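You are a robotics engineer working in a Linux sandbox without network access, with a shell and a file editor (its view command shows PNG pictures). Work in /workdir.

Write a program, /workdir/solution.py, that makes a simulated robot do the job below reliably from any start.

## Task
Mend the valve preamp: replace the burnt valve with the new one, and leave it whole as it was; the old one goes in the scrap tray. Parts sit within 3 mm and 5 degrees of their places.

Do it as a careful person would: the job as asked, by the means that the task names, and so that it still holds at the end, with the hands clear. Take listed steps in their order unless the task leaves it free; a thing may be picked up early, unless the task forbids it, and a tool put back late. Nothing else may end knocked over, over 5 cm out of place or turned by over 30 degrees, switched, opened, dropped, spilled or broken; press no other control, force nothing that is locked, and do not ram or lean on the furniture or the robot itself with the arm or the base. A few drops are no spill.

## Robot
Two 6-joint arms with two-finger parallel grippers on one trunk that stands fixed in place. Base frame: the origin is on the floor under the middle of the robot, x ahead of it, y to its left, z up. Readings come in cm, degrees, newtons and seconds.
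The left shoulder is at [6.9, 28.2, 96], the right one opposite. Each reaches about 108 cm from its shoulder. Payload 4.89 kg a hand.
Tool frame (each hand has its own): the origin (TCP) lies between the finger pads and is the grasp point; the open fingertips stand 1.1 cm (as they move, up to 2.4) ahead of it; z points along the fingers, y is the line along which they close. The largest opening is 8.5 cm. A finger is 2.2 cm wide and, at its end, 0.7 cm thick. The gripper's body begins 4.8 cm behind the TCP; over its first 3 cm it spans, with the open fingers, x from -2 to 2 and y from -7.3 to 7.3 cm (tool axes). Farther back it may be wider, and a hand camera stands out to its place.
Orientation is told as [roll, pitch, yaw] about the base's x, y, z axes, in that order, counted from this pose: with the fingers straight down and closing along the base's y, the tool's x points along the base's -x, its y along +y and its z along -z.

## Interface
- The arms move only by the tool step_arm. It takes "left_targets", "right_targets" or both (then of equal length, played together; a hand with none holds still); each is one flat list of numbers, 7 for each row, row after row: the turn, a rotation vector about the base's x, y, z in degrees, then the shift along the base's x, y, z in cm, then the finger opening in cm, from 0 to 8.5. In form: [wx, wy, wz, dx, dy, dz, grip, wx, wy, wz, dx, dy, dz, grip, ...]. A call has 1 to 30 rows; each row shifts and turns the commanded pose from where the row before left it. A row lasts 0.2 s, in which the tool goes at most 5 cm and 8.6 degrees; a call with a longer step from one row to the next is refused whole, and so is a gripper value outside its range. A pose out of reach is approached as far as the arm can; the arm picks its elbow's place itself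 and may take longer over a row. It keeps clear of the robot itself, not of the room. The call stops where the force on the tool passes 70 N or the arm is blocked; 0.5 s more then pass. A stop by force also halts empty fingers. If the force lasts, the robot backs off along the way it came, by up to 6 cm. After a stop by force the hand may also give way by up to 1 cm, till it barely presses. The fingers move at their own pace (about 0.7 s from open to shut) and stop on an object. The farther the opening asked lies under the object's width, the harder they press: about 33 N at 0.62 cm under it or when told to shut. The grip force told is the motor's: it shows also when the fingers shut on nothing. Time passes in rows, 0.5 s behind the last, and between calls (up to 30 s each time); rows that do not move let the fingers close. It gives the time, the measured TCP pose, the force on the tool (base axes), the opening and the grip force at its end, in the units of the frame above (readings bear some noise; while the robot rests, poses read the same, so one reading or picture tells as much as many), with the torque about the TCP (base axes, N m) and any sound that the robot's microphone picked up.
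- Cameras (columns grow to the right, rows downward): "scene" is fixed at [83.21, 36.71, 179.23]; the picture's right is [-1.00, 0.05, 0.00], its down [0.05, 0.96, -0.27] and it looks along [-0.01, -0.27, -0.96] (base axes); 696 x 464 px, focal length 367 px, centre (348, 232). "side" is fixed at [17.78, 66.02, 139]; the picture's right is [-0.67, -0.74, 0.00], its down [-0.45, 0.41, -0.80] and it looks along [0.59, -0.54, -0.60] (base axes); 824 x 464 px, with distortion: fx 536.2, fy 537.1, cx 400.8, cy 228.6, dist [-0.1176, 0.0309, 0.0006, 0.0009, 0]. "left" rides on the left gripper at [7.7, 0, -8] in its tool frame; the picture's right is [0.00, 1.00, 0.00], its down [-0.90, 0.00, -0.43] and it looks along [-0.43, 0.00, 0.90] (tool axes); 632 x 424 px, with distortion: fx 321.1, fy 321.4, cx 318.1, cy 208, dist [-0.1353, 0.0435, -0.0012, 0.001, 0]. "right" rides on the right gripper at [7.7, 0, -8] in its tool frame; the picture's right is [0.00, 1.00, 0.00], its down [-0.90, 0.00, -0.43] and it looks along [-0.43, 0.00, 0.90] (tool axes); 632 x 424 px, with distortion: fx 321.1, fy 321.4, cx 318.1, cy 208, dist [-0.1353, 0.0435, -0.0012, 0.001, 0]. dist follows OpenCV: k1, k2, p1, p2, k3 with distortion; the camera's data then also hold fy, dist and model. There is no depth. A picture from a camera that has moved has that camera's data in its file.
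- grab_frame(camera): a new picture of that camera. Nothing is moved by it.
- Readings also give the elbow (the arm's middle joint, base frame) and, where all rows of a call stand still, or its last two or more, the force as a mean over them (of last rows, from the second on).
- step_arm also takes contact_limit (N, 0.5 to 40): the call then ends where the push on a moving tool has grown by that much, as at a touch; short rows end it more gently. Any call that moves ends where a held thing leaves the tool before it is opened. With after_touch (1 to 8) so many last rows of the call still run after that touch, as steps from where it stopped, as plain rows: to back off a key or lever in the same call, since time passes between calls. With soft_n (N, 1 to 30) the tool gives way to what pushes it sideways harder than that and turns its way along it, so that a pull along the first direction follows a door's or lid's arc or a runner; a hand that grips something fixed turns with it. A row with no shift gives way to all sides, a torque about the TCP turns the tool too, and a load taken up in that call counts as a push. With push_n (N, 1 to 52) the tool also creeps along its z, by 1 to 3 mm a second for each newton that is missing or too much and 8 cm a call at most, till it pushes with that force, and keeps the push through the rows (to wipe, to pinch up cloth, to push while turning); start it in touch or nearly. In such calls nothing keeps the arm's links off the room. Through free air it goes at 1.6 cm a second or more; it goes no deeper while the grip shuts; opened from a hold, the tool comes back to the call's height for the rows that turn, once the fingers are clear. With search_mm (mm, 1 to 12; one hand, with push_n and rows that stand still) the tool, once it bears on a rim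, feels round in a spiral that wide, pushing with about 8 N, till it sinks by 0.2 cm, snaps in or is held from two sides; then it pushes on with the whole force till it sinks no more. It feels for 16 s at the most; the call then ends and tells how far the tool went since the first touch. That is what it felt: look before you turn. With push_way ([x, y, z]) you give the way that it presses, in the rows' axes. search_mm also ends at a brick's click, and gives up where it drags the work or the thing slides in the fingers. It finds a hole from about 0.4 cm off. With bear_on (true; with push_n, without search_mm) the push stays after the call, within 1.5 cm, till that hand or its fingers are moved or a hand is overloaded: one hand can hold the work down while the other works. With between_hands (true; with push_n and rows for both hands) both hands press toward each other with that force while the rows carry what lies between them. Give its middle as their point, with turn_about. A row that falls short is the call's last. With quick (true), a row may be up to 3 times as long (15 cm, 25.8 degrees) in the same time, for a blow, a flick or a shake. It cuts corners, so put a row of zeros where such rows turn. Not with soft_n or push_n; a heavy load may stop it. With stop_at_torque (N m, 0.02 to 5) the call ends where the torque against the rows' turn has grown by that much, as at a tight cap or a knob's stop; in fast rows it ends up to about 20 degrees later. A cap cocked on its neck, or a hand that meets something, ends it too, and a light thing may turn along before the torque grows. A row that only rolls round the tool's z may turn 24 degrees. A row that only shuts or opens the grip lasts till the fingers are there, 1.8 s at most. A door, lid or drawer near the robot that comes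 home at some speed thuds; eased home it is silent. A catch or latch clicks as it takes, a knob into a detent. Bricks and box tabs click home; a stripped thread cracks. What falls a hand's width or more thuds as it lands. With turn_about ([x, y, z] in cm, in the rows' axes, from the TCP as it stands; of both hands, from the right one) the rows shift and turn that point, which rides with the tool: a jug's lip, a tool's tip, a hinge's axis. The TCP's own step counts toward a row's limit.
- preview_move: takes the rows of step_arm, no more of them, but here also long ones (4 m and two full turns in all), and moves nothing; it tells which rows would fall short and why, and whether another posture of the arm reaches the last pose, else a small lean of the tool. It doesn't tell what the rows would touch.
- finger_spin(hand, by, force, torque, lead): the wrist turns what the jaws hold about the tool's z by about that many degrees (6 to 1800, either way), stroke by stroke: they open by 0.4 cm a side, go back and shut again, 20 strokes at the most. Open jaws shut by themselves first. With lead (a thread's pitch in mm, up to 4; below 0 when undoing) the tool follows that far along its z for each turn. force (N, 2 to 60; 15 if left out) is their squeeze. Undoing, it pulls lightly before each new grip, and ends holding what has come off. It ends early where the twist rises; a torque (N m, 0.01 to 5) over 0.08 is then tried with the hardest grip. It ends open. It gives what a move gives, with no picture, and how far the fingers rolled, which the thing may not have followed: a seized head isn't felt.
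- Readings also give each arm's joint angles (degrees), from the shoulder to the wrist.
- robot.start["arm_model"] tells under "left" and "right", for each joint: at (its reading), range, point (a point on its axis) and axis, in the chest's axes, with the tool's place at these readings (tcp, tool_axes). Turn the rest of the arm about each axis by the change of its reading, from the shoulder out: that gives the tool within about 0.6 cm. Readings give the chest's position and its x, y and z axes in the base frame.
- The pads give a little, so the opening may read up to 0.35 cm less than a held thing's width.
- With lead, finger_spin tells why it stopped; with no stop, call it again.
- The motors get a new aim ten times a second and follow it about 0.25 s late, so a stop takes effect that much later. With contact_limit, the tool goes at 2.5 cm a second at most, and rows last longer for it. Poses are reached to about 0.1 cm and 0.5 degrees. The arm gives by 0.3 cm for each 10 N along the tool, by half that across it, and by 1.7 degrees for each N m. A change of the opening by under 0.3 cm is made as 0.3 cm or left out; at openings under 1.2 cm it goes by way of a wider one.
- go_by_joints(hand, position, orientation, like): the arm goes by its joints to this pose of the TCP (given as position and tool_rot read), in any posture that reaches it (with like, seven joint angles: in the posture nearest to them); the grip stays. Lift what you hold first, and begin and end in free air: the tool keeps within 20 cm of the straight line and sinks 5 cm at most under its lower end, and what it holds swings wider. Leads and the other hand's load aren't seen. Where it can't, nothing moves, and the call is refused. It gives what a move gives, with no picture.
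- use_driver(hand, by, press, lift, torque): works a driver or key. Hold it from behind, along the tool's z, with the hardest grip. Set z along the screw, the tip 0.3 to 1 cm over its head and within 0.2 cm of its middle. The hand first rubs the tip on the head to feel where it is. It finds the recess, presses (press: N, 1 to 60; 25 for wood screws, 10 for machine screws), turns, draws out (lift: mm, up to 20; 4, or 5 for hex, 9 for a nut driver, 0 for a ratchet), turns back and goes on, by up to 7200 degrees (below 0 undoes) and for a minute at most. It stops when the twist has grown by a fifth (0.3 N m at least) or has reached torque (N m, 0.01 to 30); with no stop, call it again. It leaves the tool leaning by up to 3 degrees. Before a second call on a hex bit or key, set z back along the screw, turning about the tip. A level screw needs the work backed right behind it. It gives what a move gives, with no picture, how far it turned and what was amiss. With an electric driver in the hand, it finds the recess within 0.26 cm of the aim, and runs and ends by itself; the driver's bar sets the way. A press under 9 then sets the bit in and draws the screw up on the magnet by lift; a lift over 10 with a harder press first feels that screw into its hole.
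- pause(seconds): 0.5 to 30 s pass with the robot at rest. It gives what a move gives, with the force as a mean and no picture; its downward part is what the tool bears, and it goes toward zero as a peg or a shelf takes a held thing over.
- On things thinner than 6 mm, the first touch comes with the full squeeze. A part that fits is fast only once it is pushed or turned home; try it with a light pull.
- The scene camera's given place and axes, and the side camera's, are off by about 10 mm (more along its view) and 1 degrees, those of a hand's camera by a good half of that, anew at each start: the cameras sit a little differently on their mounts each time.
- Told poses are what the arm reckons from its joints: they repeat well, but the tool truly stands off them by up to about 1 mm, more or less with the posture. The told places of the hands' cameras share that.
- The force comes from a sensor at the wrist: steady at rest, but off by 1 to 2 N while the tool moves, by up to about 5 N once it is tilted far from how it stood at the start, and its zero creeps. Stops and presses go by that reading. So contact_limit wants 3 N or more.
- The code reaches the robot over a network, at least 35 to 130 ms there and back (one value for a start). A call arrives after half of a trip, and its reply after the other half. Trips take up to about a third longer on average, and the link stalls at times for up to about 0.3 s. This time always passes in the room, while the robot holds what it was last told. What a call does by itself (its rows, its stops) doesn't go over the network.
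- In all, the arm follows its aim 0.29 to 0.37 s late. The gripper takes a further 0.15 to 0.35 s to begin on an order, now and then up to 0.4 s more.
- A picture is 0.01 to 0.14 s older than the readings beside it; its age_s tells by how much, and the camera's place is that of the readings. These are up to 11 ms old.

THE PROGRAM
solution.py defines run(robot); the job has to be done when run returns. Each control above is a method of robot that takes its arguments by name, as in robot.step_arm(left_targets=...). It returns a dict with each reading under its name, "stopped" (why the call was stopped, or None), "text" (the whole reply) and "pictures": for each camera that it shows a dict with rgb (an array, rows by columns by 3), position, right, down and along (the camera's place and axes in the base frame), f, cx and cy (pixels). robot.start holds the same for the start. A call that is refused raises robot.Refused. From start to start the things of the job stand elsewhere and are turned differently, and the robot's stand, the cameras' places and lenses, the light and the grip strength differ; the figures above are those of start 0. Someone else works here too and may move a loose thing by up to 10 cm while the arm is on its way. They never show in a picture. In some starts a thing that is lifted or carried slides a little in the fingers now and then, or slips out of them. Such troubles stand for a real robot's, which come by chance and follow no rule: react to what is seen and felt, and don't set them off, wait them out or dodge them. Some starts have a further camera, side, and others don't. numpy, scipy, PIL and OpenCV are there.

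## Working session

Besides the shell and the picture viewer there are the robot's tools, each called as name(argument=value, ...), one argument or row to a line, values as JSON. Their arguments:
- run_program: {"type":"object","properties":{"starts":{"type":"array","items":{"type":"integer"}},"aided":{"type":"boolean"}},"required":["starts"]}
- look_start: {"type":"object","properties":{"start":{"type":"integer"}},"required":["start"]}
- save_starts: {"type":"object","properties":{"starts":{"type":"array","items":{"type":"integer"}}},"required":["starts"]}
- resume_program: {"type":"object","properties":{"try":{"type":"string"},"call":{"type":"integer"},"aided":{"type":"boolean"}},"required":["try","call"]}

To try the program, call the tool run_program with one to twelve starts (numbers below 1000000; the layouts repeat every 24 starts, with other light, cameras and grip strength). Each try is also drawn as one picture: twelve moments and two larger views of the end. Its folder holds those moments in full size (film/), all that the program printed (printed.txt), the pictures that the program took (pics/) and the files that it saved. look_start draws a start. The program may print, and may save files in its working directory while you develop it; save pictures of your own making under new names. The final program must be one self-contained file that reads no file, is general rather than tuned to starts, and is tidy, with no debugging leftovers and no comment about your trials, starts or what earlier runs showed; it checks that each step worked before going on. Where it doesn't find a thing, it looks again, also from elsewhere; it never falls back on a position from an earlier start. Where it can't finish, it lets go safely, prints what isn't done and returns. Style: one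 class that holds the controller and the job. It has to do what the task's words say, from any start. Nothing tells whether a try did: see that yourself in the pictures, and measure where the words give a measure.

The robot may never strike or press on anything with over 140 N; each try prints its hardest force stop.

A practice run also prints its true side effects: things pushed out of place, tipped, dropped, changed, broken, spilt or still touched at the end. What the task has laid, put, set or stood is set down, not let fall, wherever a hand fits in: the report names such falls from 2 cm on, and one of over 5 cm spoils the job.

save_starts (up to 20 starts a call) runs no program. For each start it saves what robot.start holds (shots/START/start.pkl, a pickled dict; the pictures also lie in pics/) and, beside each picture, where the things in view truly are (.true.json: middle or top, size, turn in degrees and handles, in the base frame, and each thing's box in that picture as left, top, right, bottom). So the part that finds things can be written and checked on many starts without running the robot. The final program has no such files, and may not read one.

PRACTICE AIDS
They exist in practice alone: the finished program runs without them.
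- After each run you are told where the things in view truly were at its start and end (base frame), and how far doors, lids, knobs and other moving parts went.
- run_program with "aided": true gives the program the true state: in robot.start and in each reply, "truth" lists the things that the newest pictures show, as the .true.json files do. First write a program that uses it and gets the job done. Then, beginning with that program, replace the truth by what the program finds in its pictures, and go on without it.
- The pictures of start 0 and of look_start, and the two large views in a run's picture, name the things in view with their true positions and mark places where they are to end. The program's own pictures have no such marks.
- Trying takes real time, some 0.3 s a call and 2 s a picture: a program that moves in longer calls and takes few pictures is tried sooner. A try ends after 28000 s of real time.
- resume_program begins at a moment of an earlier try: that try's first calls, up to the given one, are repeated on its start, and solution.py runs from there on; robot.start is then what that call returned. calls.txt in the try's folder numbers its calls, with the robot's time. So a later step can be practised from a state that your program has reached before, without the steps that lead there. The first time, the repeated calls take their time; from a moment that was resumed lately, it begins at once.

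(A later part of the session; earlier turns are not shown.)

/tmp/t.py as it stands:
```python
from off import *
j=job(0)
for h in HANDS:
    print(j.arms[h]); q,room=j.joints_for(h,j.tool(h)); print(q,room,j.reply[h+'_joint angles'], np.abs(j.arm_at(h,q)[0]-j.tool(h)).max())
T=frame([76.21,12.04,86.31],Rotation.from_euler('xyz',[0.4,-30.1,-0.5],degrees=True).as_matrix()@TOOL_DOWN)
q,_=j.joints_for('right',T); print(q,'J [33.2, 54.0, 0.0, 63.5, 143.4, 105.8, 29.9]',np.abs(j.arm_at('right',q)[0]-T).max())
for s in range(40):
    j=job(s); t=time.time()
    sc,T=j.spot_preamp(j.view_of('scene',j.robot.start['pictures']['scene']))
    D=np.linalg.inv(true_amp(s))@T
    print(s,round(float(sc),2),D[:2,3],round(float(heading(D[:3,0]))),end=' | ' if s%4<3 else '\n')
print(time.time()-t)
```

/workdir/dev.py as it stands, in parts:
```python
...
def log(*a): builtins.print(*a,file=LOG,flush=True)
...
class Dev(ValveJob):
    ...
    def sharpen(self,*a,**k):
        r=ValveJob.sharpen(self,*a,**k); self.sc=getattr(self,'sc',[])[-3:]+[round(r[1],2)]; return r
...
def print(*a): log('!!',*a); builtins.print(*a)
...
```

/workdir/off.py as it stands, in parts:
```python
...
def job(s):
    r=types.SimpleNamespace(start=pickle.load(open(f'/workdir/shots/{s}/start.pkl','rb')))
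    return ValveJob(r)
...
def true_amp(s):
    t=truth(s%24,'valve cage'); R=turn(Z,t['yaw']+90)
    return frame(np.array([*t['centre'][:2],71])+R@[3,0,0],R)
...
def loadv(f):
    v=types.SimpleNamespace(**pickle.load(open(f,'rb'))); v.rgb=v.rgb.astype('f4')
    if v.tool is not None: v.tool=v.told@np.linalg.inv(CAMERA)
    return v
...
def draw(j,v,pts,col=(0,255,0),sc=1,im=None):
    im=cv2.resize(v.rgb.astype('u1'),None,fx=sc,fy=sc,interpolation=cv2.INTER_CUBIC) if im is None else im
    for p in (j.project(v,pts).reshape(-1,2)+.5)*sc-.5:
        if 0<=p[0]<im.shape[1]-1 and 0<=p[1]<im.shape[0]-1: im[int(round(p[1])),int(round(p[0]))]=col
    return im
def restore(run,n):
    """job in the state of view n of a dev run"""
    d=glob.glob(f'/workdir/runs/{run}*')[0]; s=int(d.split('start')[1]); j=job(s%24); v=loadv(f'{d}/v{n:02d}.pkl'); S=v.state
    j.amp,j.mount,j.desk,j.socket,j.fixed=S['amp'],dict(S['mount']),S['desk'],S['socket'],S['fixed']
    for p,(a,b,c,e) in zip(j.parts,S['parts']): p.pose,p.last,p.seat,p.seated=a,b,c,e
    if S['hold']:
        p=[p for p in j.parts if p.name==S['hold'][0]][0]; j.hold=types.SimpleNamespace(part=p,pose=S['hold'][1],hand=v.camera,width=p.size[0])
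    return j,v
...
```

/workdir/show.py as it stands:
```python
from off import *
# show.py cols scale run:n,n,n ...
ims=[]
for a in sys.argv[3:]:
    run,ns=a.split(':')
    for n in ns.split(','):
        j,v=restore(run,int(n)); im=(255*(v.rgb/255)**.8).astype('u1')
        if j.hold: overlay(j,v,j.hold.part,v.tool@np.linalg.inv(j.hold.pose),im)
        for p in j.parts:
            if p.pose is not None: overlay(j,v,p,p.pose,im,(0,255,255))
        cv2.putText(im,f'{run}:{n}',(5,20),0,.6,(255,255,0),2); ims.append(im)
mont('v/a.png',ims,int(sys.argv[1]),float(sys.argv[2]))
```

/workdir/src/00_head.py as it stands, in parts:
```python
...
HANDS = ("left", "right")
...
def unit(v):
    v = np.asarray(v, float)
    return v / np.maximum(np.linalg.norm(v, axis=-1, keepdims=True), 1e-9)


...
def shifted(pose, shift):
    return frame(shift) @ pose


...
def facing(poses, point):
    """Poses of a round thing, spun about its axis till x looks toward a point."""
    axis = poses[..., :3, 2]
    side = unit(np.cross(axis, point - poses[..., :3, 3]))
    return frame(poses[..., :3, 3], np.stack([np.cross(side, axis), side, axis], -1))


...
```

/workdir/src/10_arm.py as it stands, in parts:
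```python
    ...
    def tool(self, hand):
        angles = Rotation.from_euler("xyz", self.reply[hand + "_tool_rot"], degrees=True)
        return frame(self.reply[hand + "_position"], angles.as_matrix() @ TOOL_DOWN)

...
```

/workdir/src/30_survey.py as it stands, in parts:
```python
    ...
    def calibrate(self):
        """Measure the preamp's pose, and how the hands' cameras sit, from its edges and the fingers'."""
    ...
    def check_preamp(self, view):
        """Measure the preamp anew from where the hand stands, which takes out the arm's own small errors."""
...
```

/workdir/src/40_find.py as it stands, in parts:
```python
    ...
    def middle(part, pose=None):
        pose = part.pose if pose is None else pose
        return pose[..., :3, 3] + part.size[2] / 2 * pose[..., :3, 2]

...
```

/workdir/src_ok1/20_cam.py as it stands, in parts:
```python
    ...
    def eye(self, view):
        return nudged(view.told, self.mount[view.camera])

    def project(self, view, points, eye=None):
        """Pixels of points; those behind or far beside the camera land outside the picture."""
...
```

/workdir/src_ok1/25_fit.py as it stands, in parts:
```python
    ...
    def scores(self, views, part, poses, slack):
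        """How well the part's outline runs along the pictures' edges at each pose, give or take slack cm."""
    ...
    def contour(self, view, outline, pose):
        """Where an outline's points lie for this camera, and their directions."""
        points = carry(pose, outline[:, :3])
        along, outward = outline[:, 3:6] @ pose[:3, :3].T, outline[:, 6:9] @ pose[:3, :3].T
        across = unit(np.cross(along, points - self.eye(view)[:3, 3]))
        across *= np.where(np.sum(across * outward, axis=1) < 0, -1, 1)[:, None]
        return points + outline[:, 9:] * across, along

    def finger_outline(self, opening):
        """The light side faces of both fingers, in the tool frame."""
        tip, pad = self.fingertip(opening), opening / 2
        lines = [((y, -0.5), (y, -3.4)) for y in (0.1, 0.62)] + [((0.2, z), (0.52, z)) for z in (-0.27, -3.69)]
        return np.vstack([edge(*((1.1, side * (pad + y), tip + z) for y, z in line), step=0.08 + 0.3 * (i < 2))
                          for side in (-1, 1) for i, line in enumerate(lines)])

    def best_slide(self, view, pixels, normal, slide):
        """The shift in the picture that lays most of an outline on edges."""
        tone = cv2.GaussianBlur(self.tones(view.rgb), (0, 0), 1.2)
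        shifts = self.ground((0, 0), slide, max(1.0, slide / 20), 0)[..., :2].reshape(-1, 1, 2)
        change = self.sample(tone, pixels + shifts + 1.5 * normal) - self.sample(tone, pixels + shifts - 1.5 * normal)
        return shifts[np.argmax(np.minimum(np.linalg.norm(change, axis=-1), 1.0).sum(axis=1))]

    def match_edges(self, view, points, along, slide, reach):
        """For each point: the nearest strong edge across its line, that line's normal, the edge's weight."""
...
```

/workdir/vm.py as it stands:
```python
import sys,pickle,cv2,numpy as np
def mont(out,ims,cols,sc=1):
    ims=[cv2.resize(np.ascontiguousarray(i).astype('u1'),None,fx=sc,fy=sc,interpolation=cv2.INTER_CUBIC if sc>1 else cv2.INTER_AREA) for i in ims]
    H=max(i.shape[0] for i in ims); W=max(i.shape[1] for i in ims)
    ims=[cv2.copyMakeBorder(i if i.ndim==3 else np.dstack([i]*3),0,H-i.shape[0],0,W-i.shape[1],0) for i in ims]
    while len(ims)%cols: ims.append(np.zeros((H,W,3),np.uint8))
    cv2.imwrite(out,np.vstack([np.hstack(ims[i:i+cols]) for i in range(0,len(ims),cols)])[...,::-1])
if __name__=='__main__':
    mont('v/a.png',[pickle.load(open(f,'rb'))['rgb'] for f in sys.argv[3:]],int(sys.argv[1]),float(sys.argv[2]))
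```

```bash
cd /workdir && cat > t/s1.py <<'EOF'
from off import *
import re
for d in sorted(glob.glob('runs/019_*')+glob.glob('runs/020_*')):
    L=open(d+'/log.txt').read().splitlines()
    s=int(d.split('start')[1])
    idx=[i for i,l in enumerate(L) if 'hold shield' in l]
    v0=loadv(d+'/v00.pkl')
    for i in idx[1:]:
        if not ('amp' in L[i+1] and 'give' in L[i+2]): continue
        n=int(re.search(r' v(\d+)',L[i]).group(1))
        v=loadv(f'{d}/v{n:02d}.pkl')
        T=[t for t in v.truth if t['name']=='new valve' and 'centre' in t]
        give=np.array([float(x) for x in re.search(r'\[(.*?)\]',L[i+2]).group(1).split()])
        out=[]
        for l in L[i+3:i+12]:
            if not l.strip().startswith('#'): break
            p=np.array(eval(re.search(r'\[(.*?)\]',l).group(0)))
            out.append(('S' if '[0, 0, -1]' in l else '')+('%.2f'%(p[2]-give[2]))+(str((p-give)[:2]) if '[0, 0, -1]' in l else ''))
        j,_=restore(d[5:],n)
        sock=(j.amp@j.shield.seat)[:3,3]
        j.check_preamp(v); sock2=(j.amp@j.shield.seat)[:3,3]
        t=np.array(T[0]['centre']) if T else np.zeros(3)
        print(d[5:],L[i].strip()[12:],'| sock err',(sock-t)[:2],(sock2-t)[:2],'|',*out)
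EOF
./py t/s1.py
```

```text
019_start48 v37 0.39 0.39  err [ 0.05  0.09 -0.05] tilt 0/0 | sock err [0.06 0.01] [0.07 0.03] | 0.89 0.89 S0.12[-0.05  0.03] 0.13
019_start49 v34 0.59 0.59  err [ 0.23 -0.13 -0.04] tilt 0/0 | sock err [0.15 0.04] [0.09 0.04] | 0.92 0.94 S0.15[-0.04 -0.37] 0.15
019_start50 v36 0.47 0.47  err [-0.01 -0.01  0.09] tilt 0/0 | sock err [-0.05 -0.04] [-0.04 -0.08] | 0.28 0.17 0.17
019_start51 v35 0.41 0.41  err [-0.14 -0.1   0.04] tilt 0/0 | sock err [-0.19 -0.26] [-0.04 -0.25] | 0.86 0.86 S0.14[-0.12  0.21] 0.14
019_start52 v34 0.36 0.36  err [ 0.09 -0.01 -0.16] tilt 0/0 | sock err [0.04 0.07] [ 0.05 -0.03] | 0.65 0.07 0.07
019_start67 v31 0.48 0.48  err [ 0.1  -0.01  0.02] tilt 0/1 | sock err [0.08 0.05] [ 0.05 -0.02] | 0.61 0.07 0.07
019_start70 v43 0.39 0.39  err [ 0.3  -0.11  0.07] tilt 0/0 | sock err [ 0.19 -0.15] [ 0.2  -0.15] | 0.89 0.89 S0.11[0.05 0.17] 0.11
020_start50 v35 0.48 0.14 0.48  err [-0.13  0.01 -0.01] tilt 0/0 | sock err [-0.07 -0.01] [-0.03 -0.09] | 0.89 0.89 S0.10[0.07 0.14] 0.10
020_start54 v34 0.34 0.34 0.35  err [0.02 0.13 0.03] tilt 0/0 | sock err [0.1  0.09] [-0.01  0.05] | 0.28 0.19 0.19
020_start55 v31 0.42 0.38 0.42  err [ 0.34  0.01 -0.04] tilt 0/0 | sock err [0.29 0.05] [0.31 0.08] | 0.88 0.88 S0.14[-0.22 -0.05] 0.14
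020_start56 v34 0.46 0.35 0.46  err [ 0.04  0.11 -0.06] tilt 0/1 | sock err [ 0.1  -0.06] [0.01 0.04] | 0.86 0.86 S0.08[-0.02 -0.14] 0.09
020_start57 v36 0.4 0.41 0.4  err [-0.03  0.09  0.05] tilt 0/0 | sock err [-0.01  0.02] [0.01 0.02] | 0.95 0.95 S0.17[0.08 0.04] 0.17
020_start58 v39 0.48 0.44 0.48  err [ 0.1   0.07 -0.07] tilt 0/1 | sock err [0.09 0.15] [0.03 0.04] | 0.68 0.68 S0.66[0.2  0.19] 0.66
020_start58 v55 0.49 0.47 0.49  err [ 0.07  0.1  -0.11] tilt 0/1 | sock err [0.03 0.04] [0.04 0.04] | 0.59 0.17 0.17
020_start59 v34 0.24 0.13 0.24  err [ 0.05  0.08 -0.55] tilt 0/0 | sock err [0.08 0.14] [0.02 0.1 ] | 0.59 0.29 0.29
020_start61 v34 0.41 0.37 0.41  err [ 0.22 -0.04 -0.05] tilt 0/0 | sock err [0.26 0.1 ] [ 0.12 -0.05] | 0.27 0.13 0.13
020_start62 v35 0.34 0.32 0.34  err [ 0.08 -0.02 -0.08] tilt 0/0 | sock err [ 0.09 -0.07] [ 0.11 -0.07] | 0.88 0.88 S0.86[-0.24  0.3 ] 0.86
020_start64 v35 0.43 0.42 0.43  err [-0.07 -0.01  0.03] tilt 0/0 | sock err [-0.08 -0.07] [-0.08 -0.05] | 0.92 0.92 S0.13[0.13 0.1 ] 0.13
020_start70 v34 0.42 0.42 0.42  err [ 0.24 -0.15  0.12] tilt 0/0 | sock err [ 0.28 -0.07] [ 0.18 -0.17] | 0.22 0.12 0.11
```

```bash
cd /workdir && sed -n '18,34p;74,82p' runs/020_start59/log.txt | cut -c1-200; ./py show.py 3 0.75 020_start59:22,23,24,33,34,35
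```

```text
 socket 0
 grip shield #84 left tilt 0 cam down open 4.5 cost 0.0/1.6 at [87.06  9.29 81.52] 0.4s
   amp v22 0.52 [-0.08 -0.05  0.  ] -0.03
   confirm shield v22  [-0.08 -0.05  0.  ] err [-0.02  0.04  0.07] tilt 0/0
      #90 t204 l [87.06, 9.26, 81.49] [0.2, -0.1, -37.6] F [0.6, -0.3, -0.2] w 4.52 6 
      #92 t207 l [86.91, 9.22, 81.52] [0.0, 0.0, -37.6] F [0.5, 1.0, 0.5] w 2.88 
      #93 t208 l [86.92, 9.21, 82.52] [-0.1, 0.0, -37.6] F [0.1, -0.2, -0.5] w 2.88  heard: pop
   hold shield v23 0.21 0.26 0.16  err [0.   0.03 0.13] tilt 0/0
   give [77.19 31.73 76.72] tilt 0
      #99 t222 l [77.23, 31.69, 76.72] [-0.1, 0.1, 0.1] F [0.4, 0.2, 0.2] w 2.88 3.5 TOUCH
      #100 t223 l [77.23, 31.69, 76.72] [-0.1, 0.1, 0.1] F [0.4, 0.1, 0.9] w 2.88 3.5 TOUCH
   confirm shield v24 0.65 [ 0.05 -0.15  0.  ] err [-0.06 -0.13  0.07] tilt 0/0
 grip burnt valve #105 right tilt 60 cam down open 3.7 cost 1.3/4.7 at [85.18  8.2  80.27] 3.0s
   amp v25 0.74 [0.01 0.05 0.  ] 0.28
   confirm burnt valve v25  [0.03 0.04 0.  ] err [0.01 0.08 0.07] tilt 0/0
      #113 t254 r [85.24, 8.28, 80.25] [0.1, -59.9, 30.3] F [-1.5, -0.5, 0.0] w 3.68 6 
      #115 t256 r [85.2, 8.15, 80.25] [-0.5, -60.3, 31.0] F [-1.4, -1.1, -0.4] w 2.09 
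      #183 t376 r [86.52, 8.99, 84.36] [0.0, -12.5, 30.0] F [-0.1, -0.8, 16.6] w 0.0 
      #184 t377 r [86.65, 8.99, 84.33] [0.0, -12.7, 30.0] F [-0.3, -0.6, 19.4] w 0.0 
      #185 t378 r [86.53, 8.93, 84.24] [0.0, -12.5, 30.0] F [-3.6, -3.7, 22.5] w 0.0  heard: snap
 grip shield #186 left tilt 0 cam down open 4.5 cost 0.0/1.6 at [77.24 31.57 76.72] 0.3s
   confirm shield v33 0.7 [ 0.01 -0.    0.  ] err [-0.05 -0.13  0.07] tilt 0/0
      #194 t404 l [77.29, 31.57, 76.75] [-0.3, 0.3, 0.3] F [0.1, -0.1, 0.0] w 4.48 6 
      #196 t407 l [77.26, 31.55, 76.63] [0.2, -0.2, -0.2] F [0.0, -0.4, 0.3] w 2.88 
   hold shield v34 0.24 0.13 0.24  err [ 0.05  0.08 -0.55] tilt 0/0
   amp v34 0.67 [-0.13 -0.    0.  ] 0.84
```

View /workdir/v/a.png

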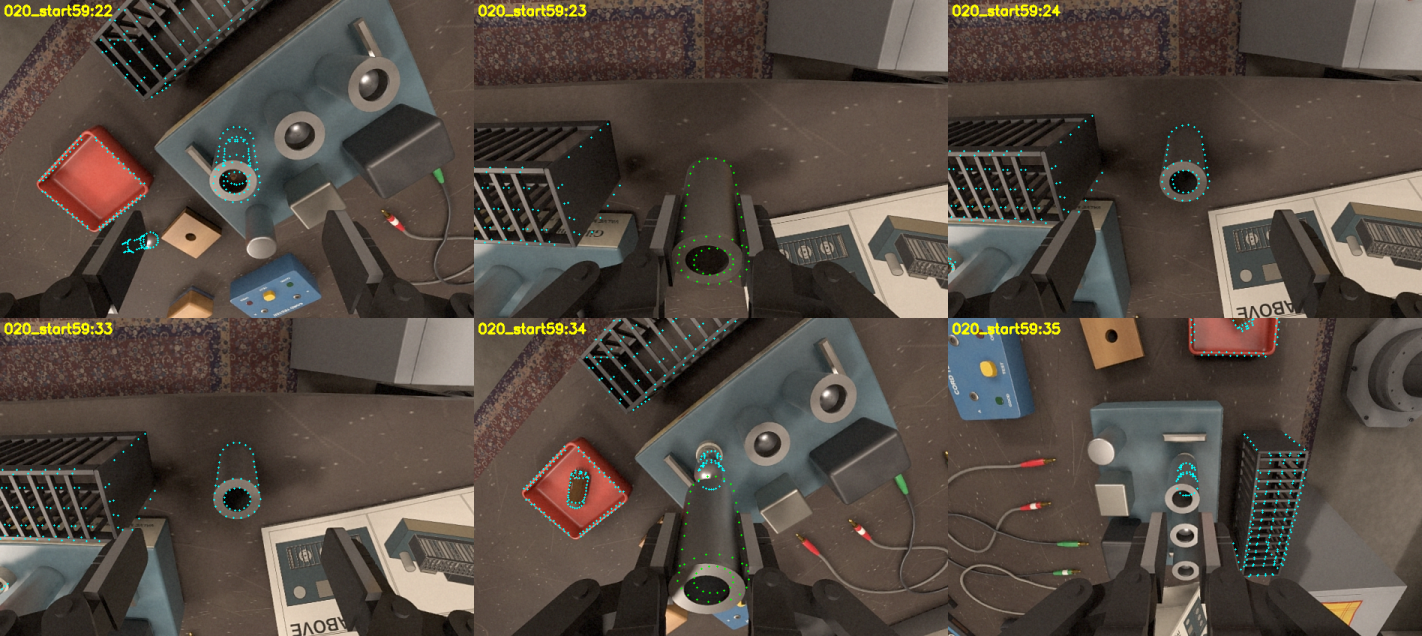

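```bash
cd /workdir && cat t/h5.py; cat > t/h6.py <<'EOF'
from off import *
ims=[]
for run,n in (('020_start59',23),('020_start59',34),('020_start62',35),('020_start57',36)):
    j,v=restore(run,n); p=j.hold.part; e=v.tool@np.linalg.inv(j.hold.pose)
    t=min([t for t in v.truth if t['name']=='valve shield' and 'centre' in t],key=lambda t:np.linalg.norm(j.middle(p,e)-t['centre']))
    true=shifted(e,t['centre']-j.middle(p,e))
    b,s=j.sharpen([v],p,true,(.31,.31,.31,0,0,0),.05,2,v.tool[:3,:3])
    print(run,n,j.scores([v],p,np.stack([e,true]),.04),s,(b-true)[:3,3]@v.tool[:3,:3])
    pts=j.contour(v,p.outline,facing(b,j.eye(v)[:3,3]))[0]
    v.rgb=255*(v.rgb/255)**.7
    im=draw(j,v,pts,sc=3); 
    for q in (j.project(v,pts)+.5)*3-.5: cv2.circle(im,tuple(int(x) for x in q),2,(0,255,0),-1)
    ims.append(im[450:1272,700:1200])
mont('v/a.png',ims,4,.8)
EOF
./py t/h6.py
```

```text
from t.h1 import *
for a in sys.argv[1:]:
    for d,n,j,v,p,pose,t in holds(a):
        j.hold.take=v.tool if p.name in('cage','shield') else None
        if j.hold.take is None:
            q=p.last; j.hold.take=q@j.hold.pose
            if is_lying(q): j.hold.take=min((facing(q,q[:3,3]+(0.01,0,1))@frame(axes=turn(Z,a))@j.hold.pose for a in (0,180)),key=lambda T:T[2,2])
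        sc=[]; o=j.sharpen
        def sh(*a,**k):
            r=o(*a,**k); sc.append(round(r[1],2)); return r
        j.sharpen=sh; t0=time.time(); j.check_hold(v); new=v.tool@np.linalg.inv(j.hold.pose)
        e=t['centre']-j.middle(p,pose); ch=not np.allclose(new,pose)
        if ch or np.abs(e).max()>.25 or sc and (sc[1]-sc[0]>.03 or sc[2]-sc[0]>.08): print(d,n,p.name,*sc,'true-exp',e,'CHANGED' if ch else '',t['centre']-j.middle(p,new) if ch else '',round(angle_between(new[:3,2],Z)),t['tilt'])
020_start59 23 [0.07 0.1 ] 0.39658424258232117 [ 0.3  -0.25 -0.3 ]
020_start59 34 [0.06 0.23] 0.43761640787124634 [ 0.2 -0.2 -0.1]
020_start62 35 [0.33 0.32] 0.3789920210838318 [ 0.1   0.05 -0.1 ]
020_start57 36 [0.37 0.32] 0.47304287552833557 [-0.05  0.05  0.1 ]
```

View /workdir/v/a.png

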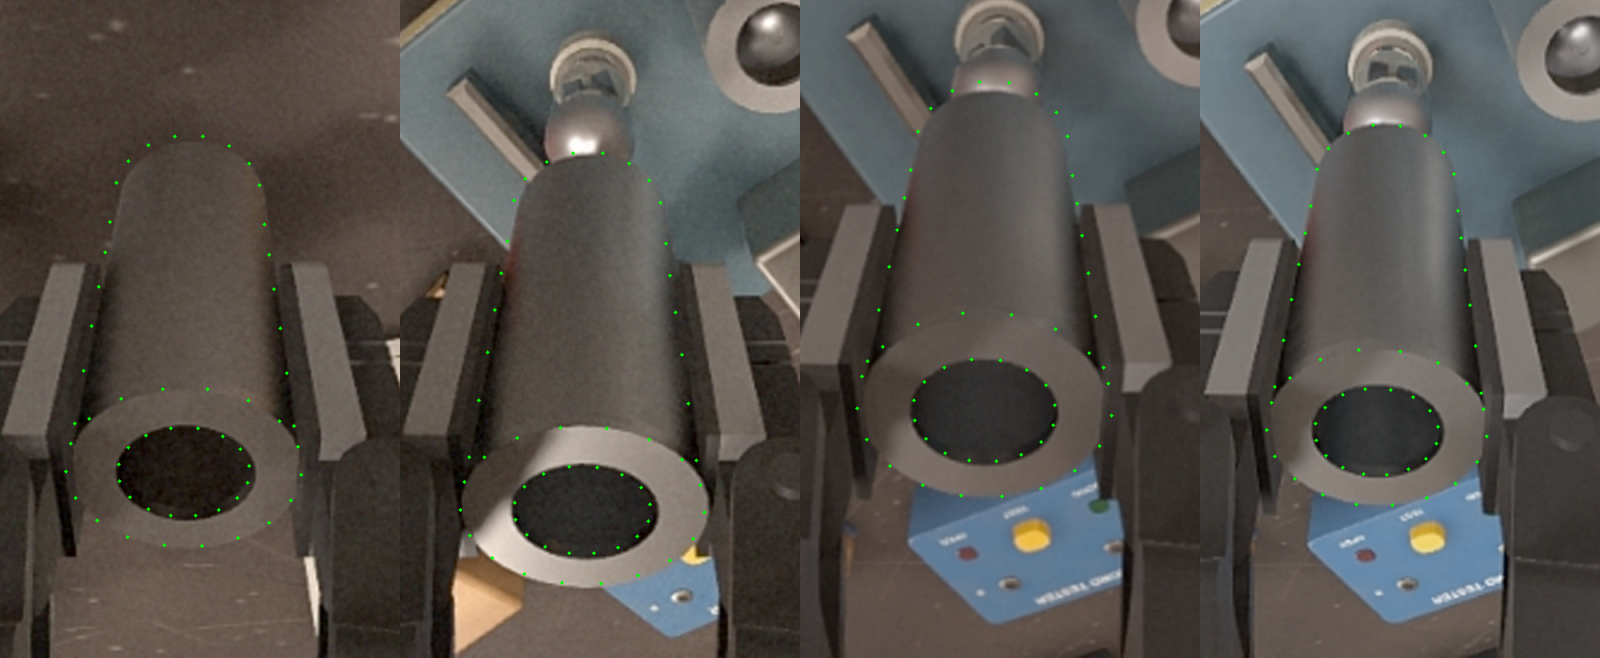

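```bash
cd /workdir && cat > t/h7.py <<'EOF'
from off import *
ims=[]
for run,n in (('020_start59',0),('020_start59',23),('020_start55',7),('020_start55',0)):
    j,_=restore(run,23); v=loadv(f'runs/{run}/v{n:02d}.pkl'); print(run,v.camera,j.mount[v.camera],v.opening)
    pts=j.contour(v,j.finger_outline(v.opening),v.tool)[0]
    v.rgb=255*(v.rgb/255)**.7
    im=draw(j,v,pts,sc=2)
    for q in (j.project(v,pts)+.5)*2-.5: cv2.circle(im,tuple(int(x) for x in q),2,(0,255,0),-1)
    ims.append(im[400:848,200:1100])
mont('v/a.png',ims,2,.85)
for d in sorted(glob.glob('runs/020*')):
    j,_=restore(d[5:],23); print(d,j.mount['left'],j.mount['right'],open(d+'/log.txt').readline().strip())
EOF
./py t/h7.py
```

```text
020_start59 left [-0.09 -0.49  0.27 -0.39  0.47  0.25] 8.53
020_start59 left [-0.09 -0.49  0.27 -0.39  0.47  0.25] 2.88
020_start55 right [ 0.65  0.25 -0.88  0.09 -0.36  0.58] 8.5
020_start55 left [-0.12  0.31 -1.19 -0.19 -0.73  0.18] 8.5
runs/020_start50 [-0.38 -0.02  0.21  0.21 -0.05 -0.03] [ 0.31 -0.18  0.92 -0.11  0.17  0.19] calibrate 0.86 [84.99  8.9  70.98] -0.0
runs/020_start54 [-0.49 -0.11  0.54 -0.24 -0.34  0.46] [-0.06  0.56 -0.1   0.25 -0.31 -0.19] calibrate 0.88 [79.99  4.07 70.94] 0.0
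runs/020_start55 [-0.12  0.31 -1.19 -0.19 -0.73  0.18] [ 0.65  0.25 -0.88  0.09 -0.36  0.58] calibrate 0.78 [80.21  9.16 70.94] -0.2
runs/020_start56 [ 0.15  0.23 -0.36  0.05 -0.11  0.36] [-0.45 -0.04  0.55 -0.13 -0.42  0.03] calibrate 0.89 [89.98 14.07 70.96] -0.0
runs/020_start57 [ 0.31  0.05  0.04 -0.09  0.18  0.21] [ 0.51  0.33 -0.24  0.15  0.24 -0.54] calibrate 0.87 [85.02  4.13 71.02] 0.1
runs/020_start58 [ 0.97 -0.01 -0.37  0.55 -0.48  0.43] [-0.17  0.15 -0.88 -0.04  0.02  0.18] calibrate 0.90 [90.08  4.   70.95] -0.2
runs/020_start59 [-0.09 -0.49  0.27 -0.39  0.47  0.25] [ 0.16  0.48  0.89  0.07 -0.55 -0.24] calibrate 0.85 [90.09 14.03 71.07] -0.0Traceback (most recent call last):
  File "/workdir/t/h7.py", line 12, in <module>
    j,_=restore(d[5:],23); print(d,j.mount['left'],j.mount['right'],open(d+'/log.txt').readline().strip())
        ~~~~~~~^^^^^^^^^^
  File "/workdir/off.py", line 34, in restore
    d=glob.glob(f'/workdir/runs/{run}*')[0]; s=int(d.split('start')[1]); j=job(s%24); v=loadv(f'{d}/v{n:02d}.pkl'); S=v.state
                                                                                        ~~~~~^^^^^^^^^^^^^^^^^^^^^
  File "/workdir/off.py", line 23, in loadv
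    v=types.SimpleNamespace(**pickle.load(open(f,'rb'))); v.rgb=v.rgb.astype('f4')
                                          ~~~~^^^^^^^^
FileNotFoundError: [Errno 2] No such file or directory: '/workdir/runs/020_start60/v23.pkl'
```

View /workdir/v/a.png

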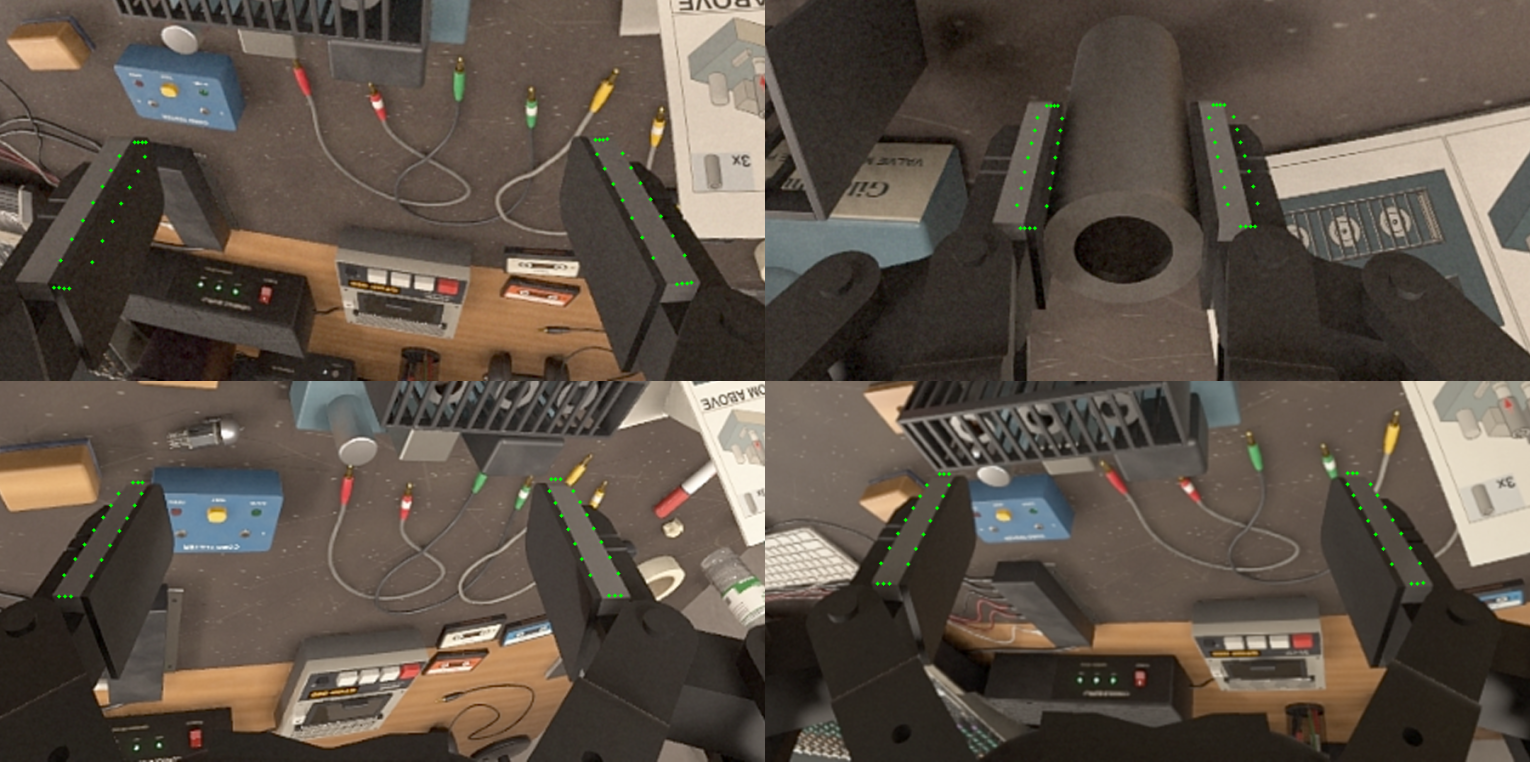

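```bash
cd /workdir && cat > t/c1.py <<'EOF'
from off import *
def load(d):
    s=int(d.split('start')[1]); j=job(s%24)
    V=[loadv(f) for f in sorted(glob.glob(d+'/v*.pkl'))[:15]]
    n=sum(v.state['fixed']==[] for v in V)
    j.views=V[:n]; j.amp=V[0].state['amp']; return j,V[n].state,s
def fshare(j):
    out=[]
    for h in HANDS:
        r=[]
        for v in j.views:
            if v.camera!=h: continue
            pts,al=j.contour(v,j.finger_outline(v.opening),v.tool); f,nm,w=j.match_edges(v,pts,al,0,2)
            r.append(np.mean((w>.3)&(np.abs(np.sum((f-j.project(v,pts))*nm,1))<1)))
        out.append(np.mean(r))
    return np.array(out)
if __name__=='__main__':
  for d in sorted(glob.glob('runs/019*')+glob.glob('runs/020*')):
    j,S,s=load(d); j.mount=S['mount']; j.amp=S['amp']; print(d[5:],len(j.views),fshare(j),j.amp[:3,3]-true_amp(s)[:3,3],j.mount['left'],j.mount['right'])
EOF
./py t/c1.py
```

```text
019_start48 14 [0.99 0.95] [ 0.1   0.01 -0.07] [-0.4  -0.51  1.51  0.26  0.02  0.03] [ 0.14 -0.18  0.15  0.69  0.2   0.24]
019_start49 14 [0.96 0.96] [ 0.08  0.08 -0.06] [ 0.35 -0.1   0.35  0.19  0.16 -0.  ] [-0.39  0.17  0.79 -0.06  0.31 -0.3 ]
019_start50 14 [0.97 0.96] [-0.01 -0.1  -0.  ] [-0.38 -0.02  0.21  0.19 -0.06 -0.03] [ 0.31 -0.18  0.92 -0.07  0.14  0.21]
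019_start51 14 [0.92 0.7 ] [-0.02 -0.14  0.06] [-0.33 -0.27  1.29  0.18  0.31  0.14] [ 0.34 -0.39 -0.79  0.08  0.08 -0.19]
019_start52 14 [0.96 0.97] [-0.02 -0.02 -0.04] [-0.09 -0.62  0.59 -0.02 -0.52 -0.24] [ 0.3   0.17  1.21  0.28 -0.11  0.01]
019_start64 14 [0.94 0.93] [-0.    0.04  0.01] [ 0.19 -0.55  0.8   0.25  0.21 -0.24] [-0.26  0.56  0.47  0.31  0.01  0.07]
019_start67 14 [0.96 0.96] [0.09 0.08 0.03] [-0.02 -0.29  0.21  0.44 -0.27  0.38] [-0.13 -0.26 -0.62  0.06  0.29 -0.07]
019_start70 14 [0.9  0.87] [0.11 0.   0.06] [ 0.34 -0.17  0.39  0.02  0.06  0.25] [0.   0.68 1.33 0.23 0.01 0.07]
020_start50 14 [0.96 0.95] [-0.01 -0.1  -0.02] [-0.38 -0.02  0.21  0.21 -0.05 -0.03] [ 0.31 -0.18  0.92 -0.11  0.17  0.19]
020_start54 14 [0.95 0.96] [-0.01  0.07 -0.06] [-0.49 -0.11  0.54 -0.24 -0.34  0.46] [-0.06  0.56 -0.1   0.25 -0.31 -0.19]
020_start55 14 [0.82 0.84] [ 0.17  0.15 -0.05] [-0.12  0.31 -1.19 -0.19 -0.73  0.18] [ 0.65  0.25 -0.88  0.09 -0.36  0.58]
020_start56 14 [0.97 0.96] [-0.02  0.07 -0.04] [ 0.15  0.23 -0.36  0.05 -0.11  0.36] [-0.45 -0.04  0.55 -0.13 -0.42  0.03]
020_start57 14 [0.98 0.97] [0.02 0.13 0.02] [ 0.31  0.05  0.04 -0.09  0.18  0.21] [ 0.51  0.33 -0.24  0.15  0.24 -0.54]
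020_start58 14 [0.94 0.95] [ 0.08  0.   -0.05] [ 0.97 -0.01 -0.37  0.55 -0.48  0.43] [-0.17  0.15 -0.88 -0.04  0.02  0.18]
020_start59 14 [0.65 0.91] [0.09 0.03 0.07] [-0.09 -0.49  0.27 -0.39  0.47  0.25] [ 0.16  0.48  0.89  0.07 -0.55 -0.24]
020_start60 14 [0.98 0.77] [ 0.08 -0.09  0.05] [ 0.2  -0.79  0.59  0.26  0.17  0.41] [ 0.22  0.64  1.29  0.34 -0.06 -0.01]
020_start61 14 [0.99 0.95] [ 0.03  0.02 -0.06] [ 1.01  0.31  0.41  0.38 -0.01  0.07] [ 0.31  0.62  0.42 -0.48  0.52  0.17]
020_start62 14 [0.91 0.93] [ 0.08 -0.04 -0.01] [ 0.3   0.68  0.92 -0.09 -0.27  0.29] [ 0.04 -0.32 -0.48  0.29  0.17  0.35]
020_start64 14 [0.86 0.94] [0.02 0.03 0.01] [ 0.18 -0.55  0.79  0.25  0.24 -0.29] [-0.27  0.56  0.47  0.25  0.03  0.01]
020_start70 14 [0.85 0.87] [0.1  0.01 0.06] [ 0.34 -0.17  0.39  0.02  0.05  0.28] [0.   0.68 1.33 0.24 0.01 0.08]
```

```bash
cd /workdir && cat > t/c2.py <<'EOF'
from t.c1 import *
for d in ('runs/020_start59','runs/019_start51','runs/020_start60','runs/020_start55'):
    j,S,s=load(d); o=j.fit
    def fit(views,thing,pose,free,rounds,*a):
        for r in rounds:
            pose,sh=o(views,thing,pose,free,(r,),*a); j.amp=pose; print('  ',r,'%.2f'%sh,fshare(j),pose[:3,3]-true_amp(s)[:3,3],j.mount['left'],j.mount['right'])
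        return pose,sh
    j.fit=fit; print(d); j.calibrate(); j.calibrate()
EOF
./py -m t.c2 2>&1 | tail -60 || true; cat py
```

```text
runs/020_start59
   (56, 6) 0.17 [0.27 0.08] [ 0.37  0.08 -0.03] [ 0.34 -0.32 -0.11  0.12 -0.58  1.55] [ 0.14  0.25  0.44 -0.48 -0.8   0.99]
   (24, 5) 0.63 [0.51 0.63] [0.09 0.03 0.01] [ 0.07 -0.31  0.25 -0.11  0.19  0.28] [ 0.17  0.46  0.83  0.   -0.57 -0.3 ]
   (10, 4) 0.75 [0.48 0.91] [0.08 0.03 0.04] [-0.08 -0.45  0.25 -0.35  0.46  0.26] [ 0.16  0.47  0.89  0.04 -0.56 -0.25]
   (4, 3) 0.82 [0.59 0.91] [0.09 0.02 0.07] [-0.08 -0.47  0.27 -0.36  0.43  0.22] [ 0.16  0.48  0.89  0.06 -0.54 -0.26]
   (0, 2) 0.84 [0.64 0.91] [0.09 0.03 0.07] [-0.09 -0.48  0.27 -0.38  0.45  0.24] [ 0.16  0.48  0.89  0.07 -0.55 -0.24]
   (0, 1.5) 0.85 [0.65 0.91] [0.09 0.03 0.07] [-0.09 -0.49  0.27 -0.39  0.46  0.25] [ 0.16  0.48  0.89  0.07 -0.55 -0.24]
   (56, 6) 0.73 [0.4  0.93] [ 0.09  0.04 -0.  ] [ 0.07 -0.36  0.34 -0.17  0.21  0.24] [ 0.17  0.47  0.9   0.04 -0.57 -0.23]
   (24, 5) 0.73 [0.47 0.93] [0.08 0.03 0.02] [-0.04 -0.42  0.26 -0.31  0.38  0.27] [ 0.17  0.47  0.9   0.04 -0.57 -0.23]
   (10, 4) 0.75 [0.5  0.91] [0.07 0.03 0.03] [-0.08 -0.45  0.24 -0.35  0.46  0.27] [ 0.16  0.47  0.89  0.04 -0.55 -0.27]
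   (4, 3) 0.82 [0.6  0.91] [0.09 0.02 0.07] [-0.08 -0.47  0.27 -0.36  0.43  0.23] [ 0.16  0.48  0.88  0.06 -0.54 -0.26]
   (0, 2) 0.84 [0.64 0.91] [0.09 0.03 0.07] [-0.09 -0.48  0.27 -0.38  0.45  0.24] [ 0.16  0.48  0.89  0.07 -0.55 -0.24]
   (0, 1.5) 0.85 [0.67 0.91] [0.09 0.03 0.07] [-0.1  -0.49  0.27 -0.39  0.47  0.25] [ 0.16  0.48  0.89  0.07 -0.55 -0.24]
runs/019_start51
   (56, 6) 0.35 [0.05 0.45] [ 0.01 -0.21 -0.22] [-0.63 -0.51  0.8  -0.48  0.66 -0.3 ] [-0.06 -0.26 -0.19  0.43  0.8  -0.41]
   (24, 5) 0.55 [0.49 0.41] [-0.   -0.2  -0.04] [-0.65 -0.53  1.02 -0.38  0.89  0.18] [ 0.07 -0.28 -0.4   0.35  0.53 -0.19]
   (10, 4) 0.75 [0.89 0.81] [ 0.01 -0.17 -0.01] [-0.34 -0.29  1.28  0.12  0.31  0.14] [ 0.35 -0.54 -0.59 -0.14  0.04 -0.15]
   (4, 3) 0.79 [0.87 0.82] [ 0.01 -0.16  0.02] [-0.33 -0.27  1.3   0.16  0.31  0.11] [ 0.34 -0.54 -0.58 -0.13  0.07 -0.15]
   (0, 2) 0.83 [0.88 0.7 ] [-0.   -0.15  0.05] [-0.33 -0.27  1.3   0.17  0.31  0.12] [ 0.34 -0.45 -0.7  -0.01  0.07 -0.16]
   (0, 1.5) 0.85 [0.92 0.7 ] [-0.02 -0.14  0.06] [-0.33 -0.27  1.29  0.18  0.31  0.14] [ 0.34 -0.39 -0.79  0.08  0.08 -0.19]
   (56, 6) 0.72 [0.91 0.81] [ 0.01 -0.16 -0.04] [-0.33 -0.28  1.3   0.14  0.32  0.15] [ 0.35 -0.54 -0.6  -0.15  0.03 -0.12]
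   (24, 5) 0.74 [0.91 0.83] [ 0.01 -0.16 -0.04] [-0.32 -0.28  1.3   0.13  0.29  0.18] [ 0.35 -0.55 -0.58 -0.15  0.05 -0.13]
   (10, 4) 0.77 [0.87 0.81] [ 0.01 -0.16 -0.02] [-0.32 -0.28  1.3   0.14  0.28  0.15] [ 0.35 -0.54 -0.59 -0.14  0.05 -0.15]
   (4, 3) 0.79 [0.85 0.82] [ 0.01 -0.16  0.02] [-0.33 -0.27  1.3   0.15  0.31  0.1 ] [ 0.34 -0.54 -0.58 -0.13  0.07 -0.14]
   (0, 2) 0.83 [0.88 0.7 ] [-0.   -0.15  0.05] [-0.33 -0.27  1.3   0.17  0.31  0.12] [ 0.34 -0.45 -0.7  -0.01  0.07 -0.17]
   (0, 1.5) 0.86 [0.92 0.7 ] [-0.02 -0.14  0.06] [-0.33 -0.27  1.29  0.18  0.31  0.14] [ 0.34 -0.39 -0.79  0.08  0.08 -0.19]
runs/020_start60
   (56, 6) 0.21 [0.63 0.18] [ 0.34  0.01 -0.21] [ 0.31 -0.73  0.43  0.11 -0.3   0.74] [-0.44 -0.06  0.39 -1.22  0.88  2.23]
   (24, 5) 0.36 [0.97 0.29] [ 0.21  0.02 -0.07] [ 0.22 -0.82  0.59  0.11  0.11  0.43] [-0.45 -0.2   0.69 -1.44  0.94  1.5 ]
   (10, 4) 0.69 [0.98 0.41] [ 0.09 -0.09  0.04] [ 0.19 -0.8   0.58  0.21  0.18  0.35] [0.07 0.48 1.15 0.01 0.16 0.08]
   (4, 3) 0.82 [0.98 0.62] [ 0.08 -0.09  0.07] [ 0.2  -0.8   0.58  0.24  0.16  0.42] [ 0.19  0.6   1.24  0.25 -0.02  0.06]
   (0, 2) 0.87 [0.98 0.78] [ 0.08 -0.09  0.05] [ 0.2  -0.79  0.58  0.26  0.17  0.41] [ 0.22  0.63  1.28  0.33 -0.06 -0.  ]
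   (0, 1.5) 0.88 [0.98 0.77] [ 0.08 -0.09  0.05] [ 0.2  -0.79  0.59  0.26  0.17  0.41] [ 0.22  0.64  1.29  0.34 -0.06 -0.01]
   (56, 6) 0.76 [0.98 0.9 ] [ 0.09 -0.1  -0.01] [ 0.19 -0.81  0.59  0.2   0.21  0.35] [ 0.33  0.69  1.39  0.44 -0.28 -0.03]
   (24, 5) 0.79 [0.98 0.89] [ 0.09 -0.11 -0.01] [ 0.2  -0.81  0.59  0.2   0.16  0.41] [ 0.32  0.7   1.39  0.47 -0.21 -0.06]
   (10, 4) 0.84 [0.98 0.89] [ 0.09 -0.11  0.01] [ 0.21 -0.8   0.59  0.23  0.15  0.42] [ 0.32  0.7   1.39  0.46 -0.22 -0.07]
   (4, 3) 0.85 [0.97 0.89] [ 0.09 -0.1   0.04] [ 0.2  -0.8   0.59  0.25  0.16  0.41] [ 0.32  0.7   1.39  0.48 -0.21 -0.04]
   (0, 2) 0.88 [0.98 0.8 ] [ 0.09 -0.1   0.03] [ 0.2  -0.79  0.59  0.26  0.17  0.4 ] [ 0.31  0.71  1.38  0.5  -0.19 -0.09]
   (0, 1.5) 0.88 [0.98 0.78] [ 0.09 -0.1   0.03] [ 0.2  -0.79  0.59  0.27  0.17  0.4 ] [ 0.3   0.71  1.38  0.51 -0.18 -0.11]
runs/020_start55
   (56, 6) 0.32 [0.45 0.53] [ 0.15  0.16 -0.1 ] [ 0.16  0.47 -0.63  0.38 -1.    0.28] [ 0.4   0.32 -0.26  0.39 -0.1   0.71]
   (24, 5) 0.62 [0.83 0.33] [ 0.18  0.13 -0.11] [-0.14  0.34 -1.17 -0.1  -0.66  0.1 ] [ 0.3   0.45 -0.49  0.52  0.25  0.69]
   (10, 4) 0.70 [0.82 0.47] [ 0.17  0.13 -0.09] [-0.13  0.31 -1.2  -0.17 -0.69  0.13] [ 0.33  0.45 -0.6   0.5   0.22  0.65]
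   (4, 3) 0.70 [0.82 0.51] [ 0.18  0.15 -0.04] [-0.13  0.3  -1.19 -0.17 -0.7   0.11] [ 0.33  0.47 -0.61  0.53  0.24  0.72]
   (0, 2) 0.77 [0.86 0.56] [ 0.2   0.15 -0.06] [-0.14  0.3  -1.17 -0.18 -0.66  0.06] [ 0.36  0.46 -0.61  0.48  0.17  0.72]
   (0, 1.5) 0.78 [0.89 0.58] [ 0.21  0.16 -0.06] [-0.15  0.3  -1.17 -0.19 -0.65  0.04] [ 0.37  0.46 -0.61  0.46  0.15  0.74]
   (56, 6) 0.66 [0.82 0.89] [ 0.15  0.14 -0.08] [-0.14  0.31 -1.23 -0.16 -0.64  0.13] [ 0.6   0.22 -0.84  0.05 -0.25  0.44]
   (24, 5) 0.71 [0.82 0.86] [ 0.16  0.14 -0.08] [-0.13  0.31 -1.22 -0.15 -0.67  0.14] [ 0.64  0.23 -0.86  0.06 -0.32  0.56]
   (10, 4) 0.75 [0.82 0.84] [ 0.15  0.14 -0.05] [-0.12  0.31 -1.22 -0.16 -0.7   0.17] [ 0.64  0.23 -0.84  0.08 -0.3   0.6 ]
   (4, 3) 0.77 [0.82 0.85] [ 0.17  0.15 -0.03] [-0.12  0.31 -1.2  -0.16 -0.72  0.16] [ 0.65  0.24 -0.85  0.07 -0.33  0.6 ]
   (0, 2) 0.80 [0.82 0.84] [ 0.16  0.15 -0.05] [-0.12  0.31 -1.19 -0.18 -0.73  0.18] [ 0.65  0.25 -0.88  0.09 -0.35  0.58]
   (0, 1.5) 0.81 [0.82 0.84] [ 0.17  0.15 -0.05] [-0.12  0.31 -1.19 -0.19 -0.73  0.18] [ 0.65  0.25 -0.88  0.09 -0.36  0.58]
#!/bin/bash
cd /workdir; PYTHONPATH=/workdir:$PYTHONPATH exec python3 "$@"
```

```bash
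cd /workdir && cat > t/c3.py <<'EOF'
from t.c1 import *
ims=[]
for d,h in (('runs/020_start59','left'),('runs/019_start51','right'),('runs/020_start60','right'),('runs/020_start55','left')):
    j,S,s=load(d); j.mount=dict(S['mount']); j.amp=S['amp']
    V=[v for v in j.views if v.camera==h]
    for v in V:
        pts,al=j.contour(v,j.finger_outline(v.opening),v.tool); px=j.project(v,pts); ah=unit(j.project(v,pts+.01*al)-px); nm=ah[:,::-1]*(1,-1)
        print(d,v.opening,j.best_slide(v,px,nm,12).ravel(),end=' | ')
    print()
    v=V[0]; v.rgb=255*(np.median([v.rgb for v in V],0)/255)**.6
    pts=j.contour(v,j.finger_outline(v.opening),v.tool)[0]
    im=draw(j,v,pts,sc=2)
    for q in (j.project(v,pts)+.5)*2-.5: cv2.circle(im,tuple(int(x) for x in q),2,(0,255,0),-1)
    ims.append(im[400:848,180:1100])
mont('v/a.png',ims,2,.85)
EOF
./py -m t.c3
```

```text
runs/020_start59 8.53 [ 0. -1.] | runs/020_start59 8.53 [ 1. -1.] | runs/020_start59 8.53 [ 0. -2.] | runs/020_start59 8.53 [ 1. -2.] | runs/020_start59 8.53 [ 0. -2.] | runs/020_start59 8.53 [ 1. -2.] | runs/020_start59 8.53 [ 0. -2.] | 
runs/019_start51 8.52 [-1.  3.] | runs/019_start51 8.52 [0. 5.] | runs/019_start51 8.52 [0. 5.] | runs/019_start51 8.52 [0. 6.] | runs/019_start51 8.52 [0. 5.] | runs/019_start51 8.52 [0. 5.] | runs/019_start51 8.52 [0. 4.] | 
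runs/020_start60 8.51 [-3. -1.] | runs/020_start60 8.51 [-3. -1.] | runs/020_start60 8.51 [-3. -1.] | runs/020_start60 8.51 [-3.  0.] | runs/020_start60 8.51 [-2. -1.] | runs/020_start60 8.51 [-3.  0.] | runs/020_start60 8.51 [-3. -1.] | 
runs/020_start55 8.5 [1. 1.] | runs/020_start55 8.5 [0. 1.] | runs/020_start55 8.5 [0. 2.] | runs/020_start55 8.5 [-2.  1.] | runs/020_start55 8.5 [0. 1.] | runs/020_start55 8.5 [0. 1.] | runs/020_start55 8.5 [0. 1.] | 
```

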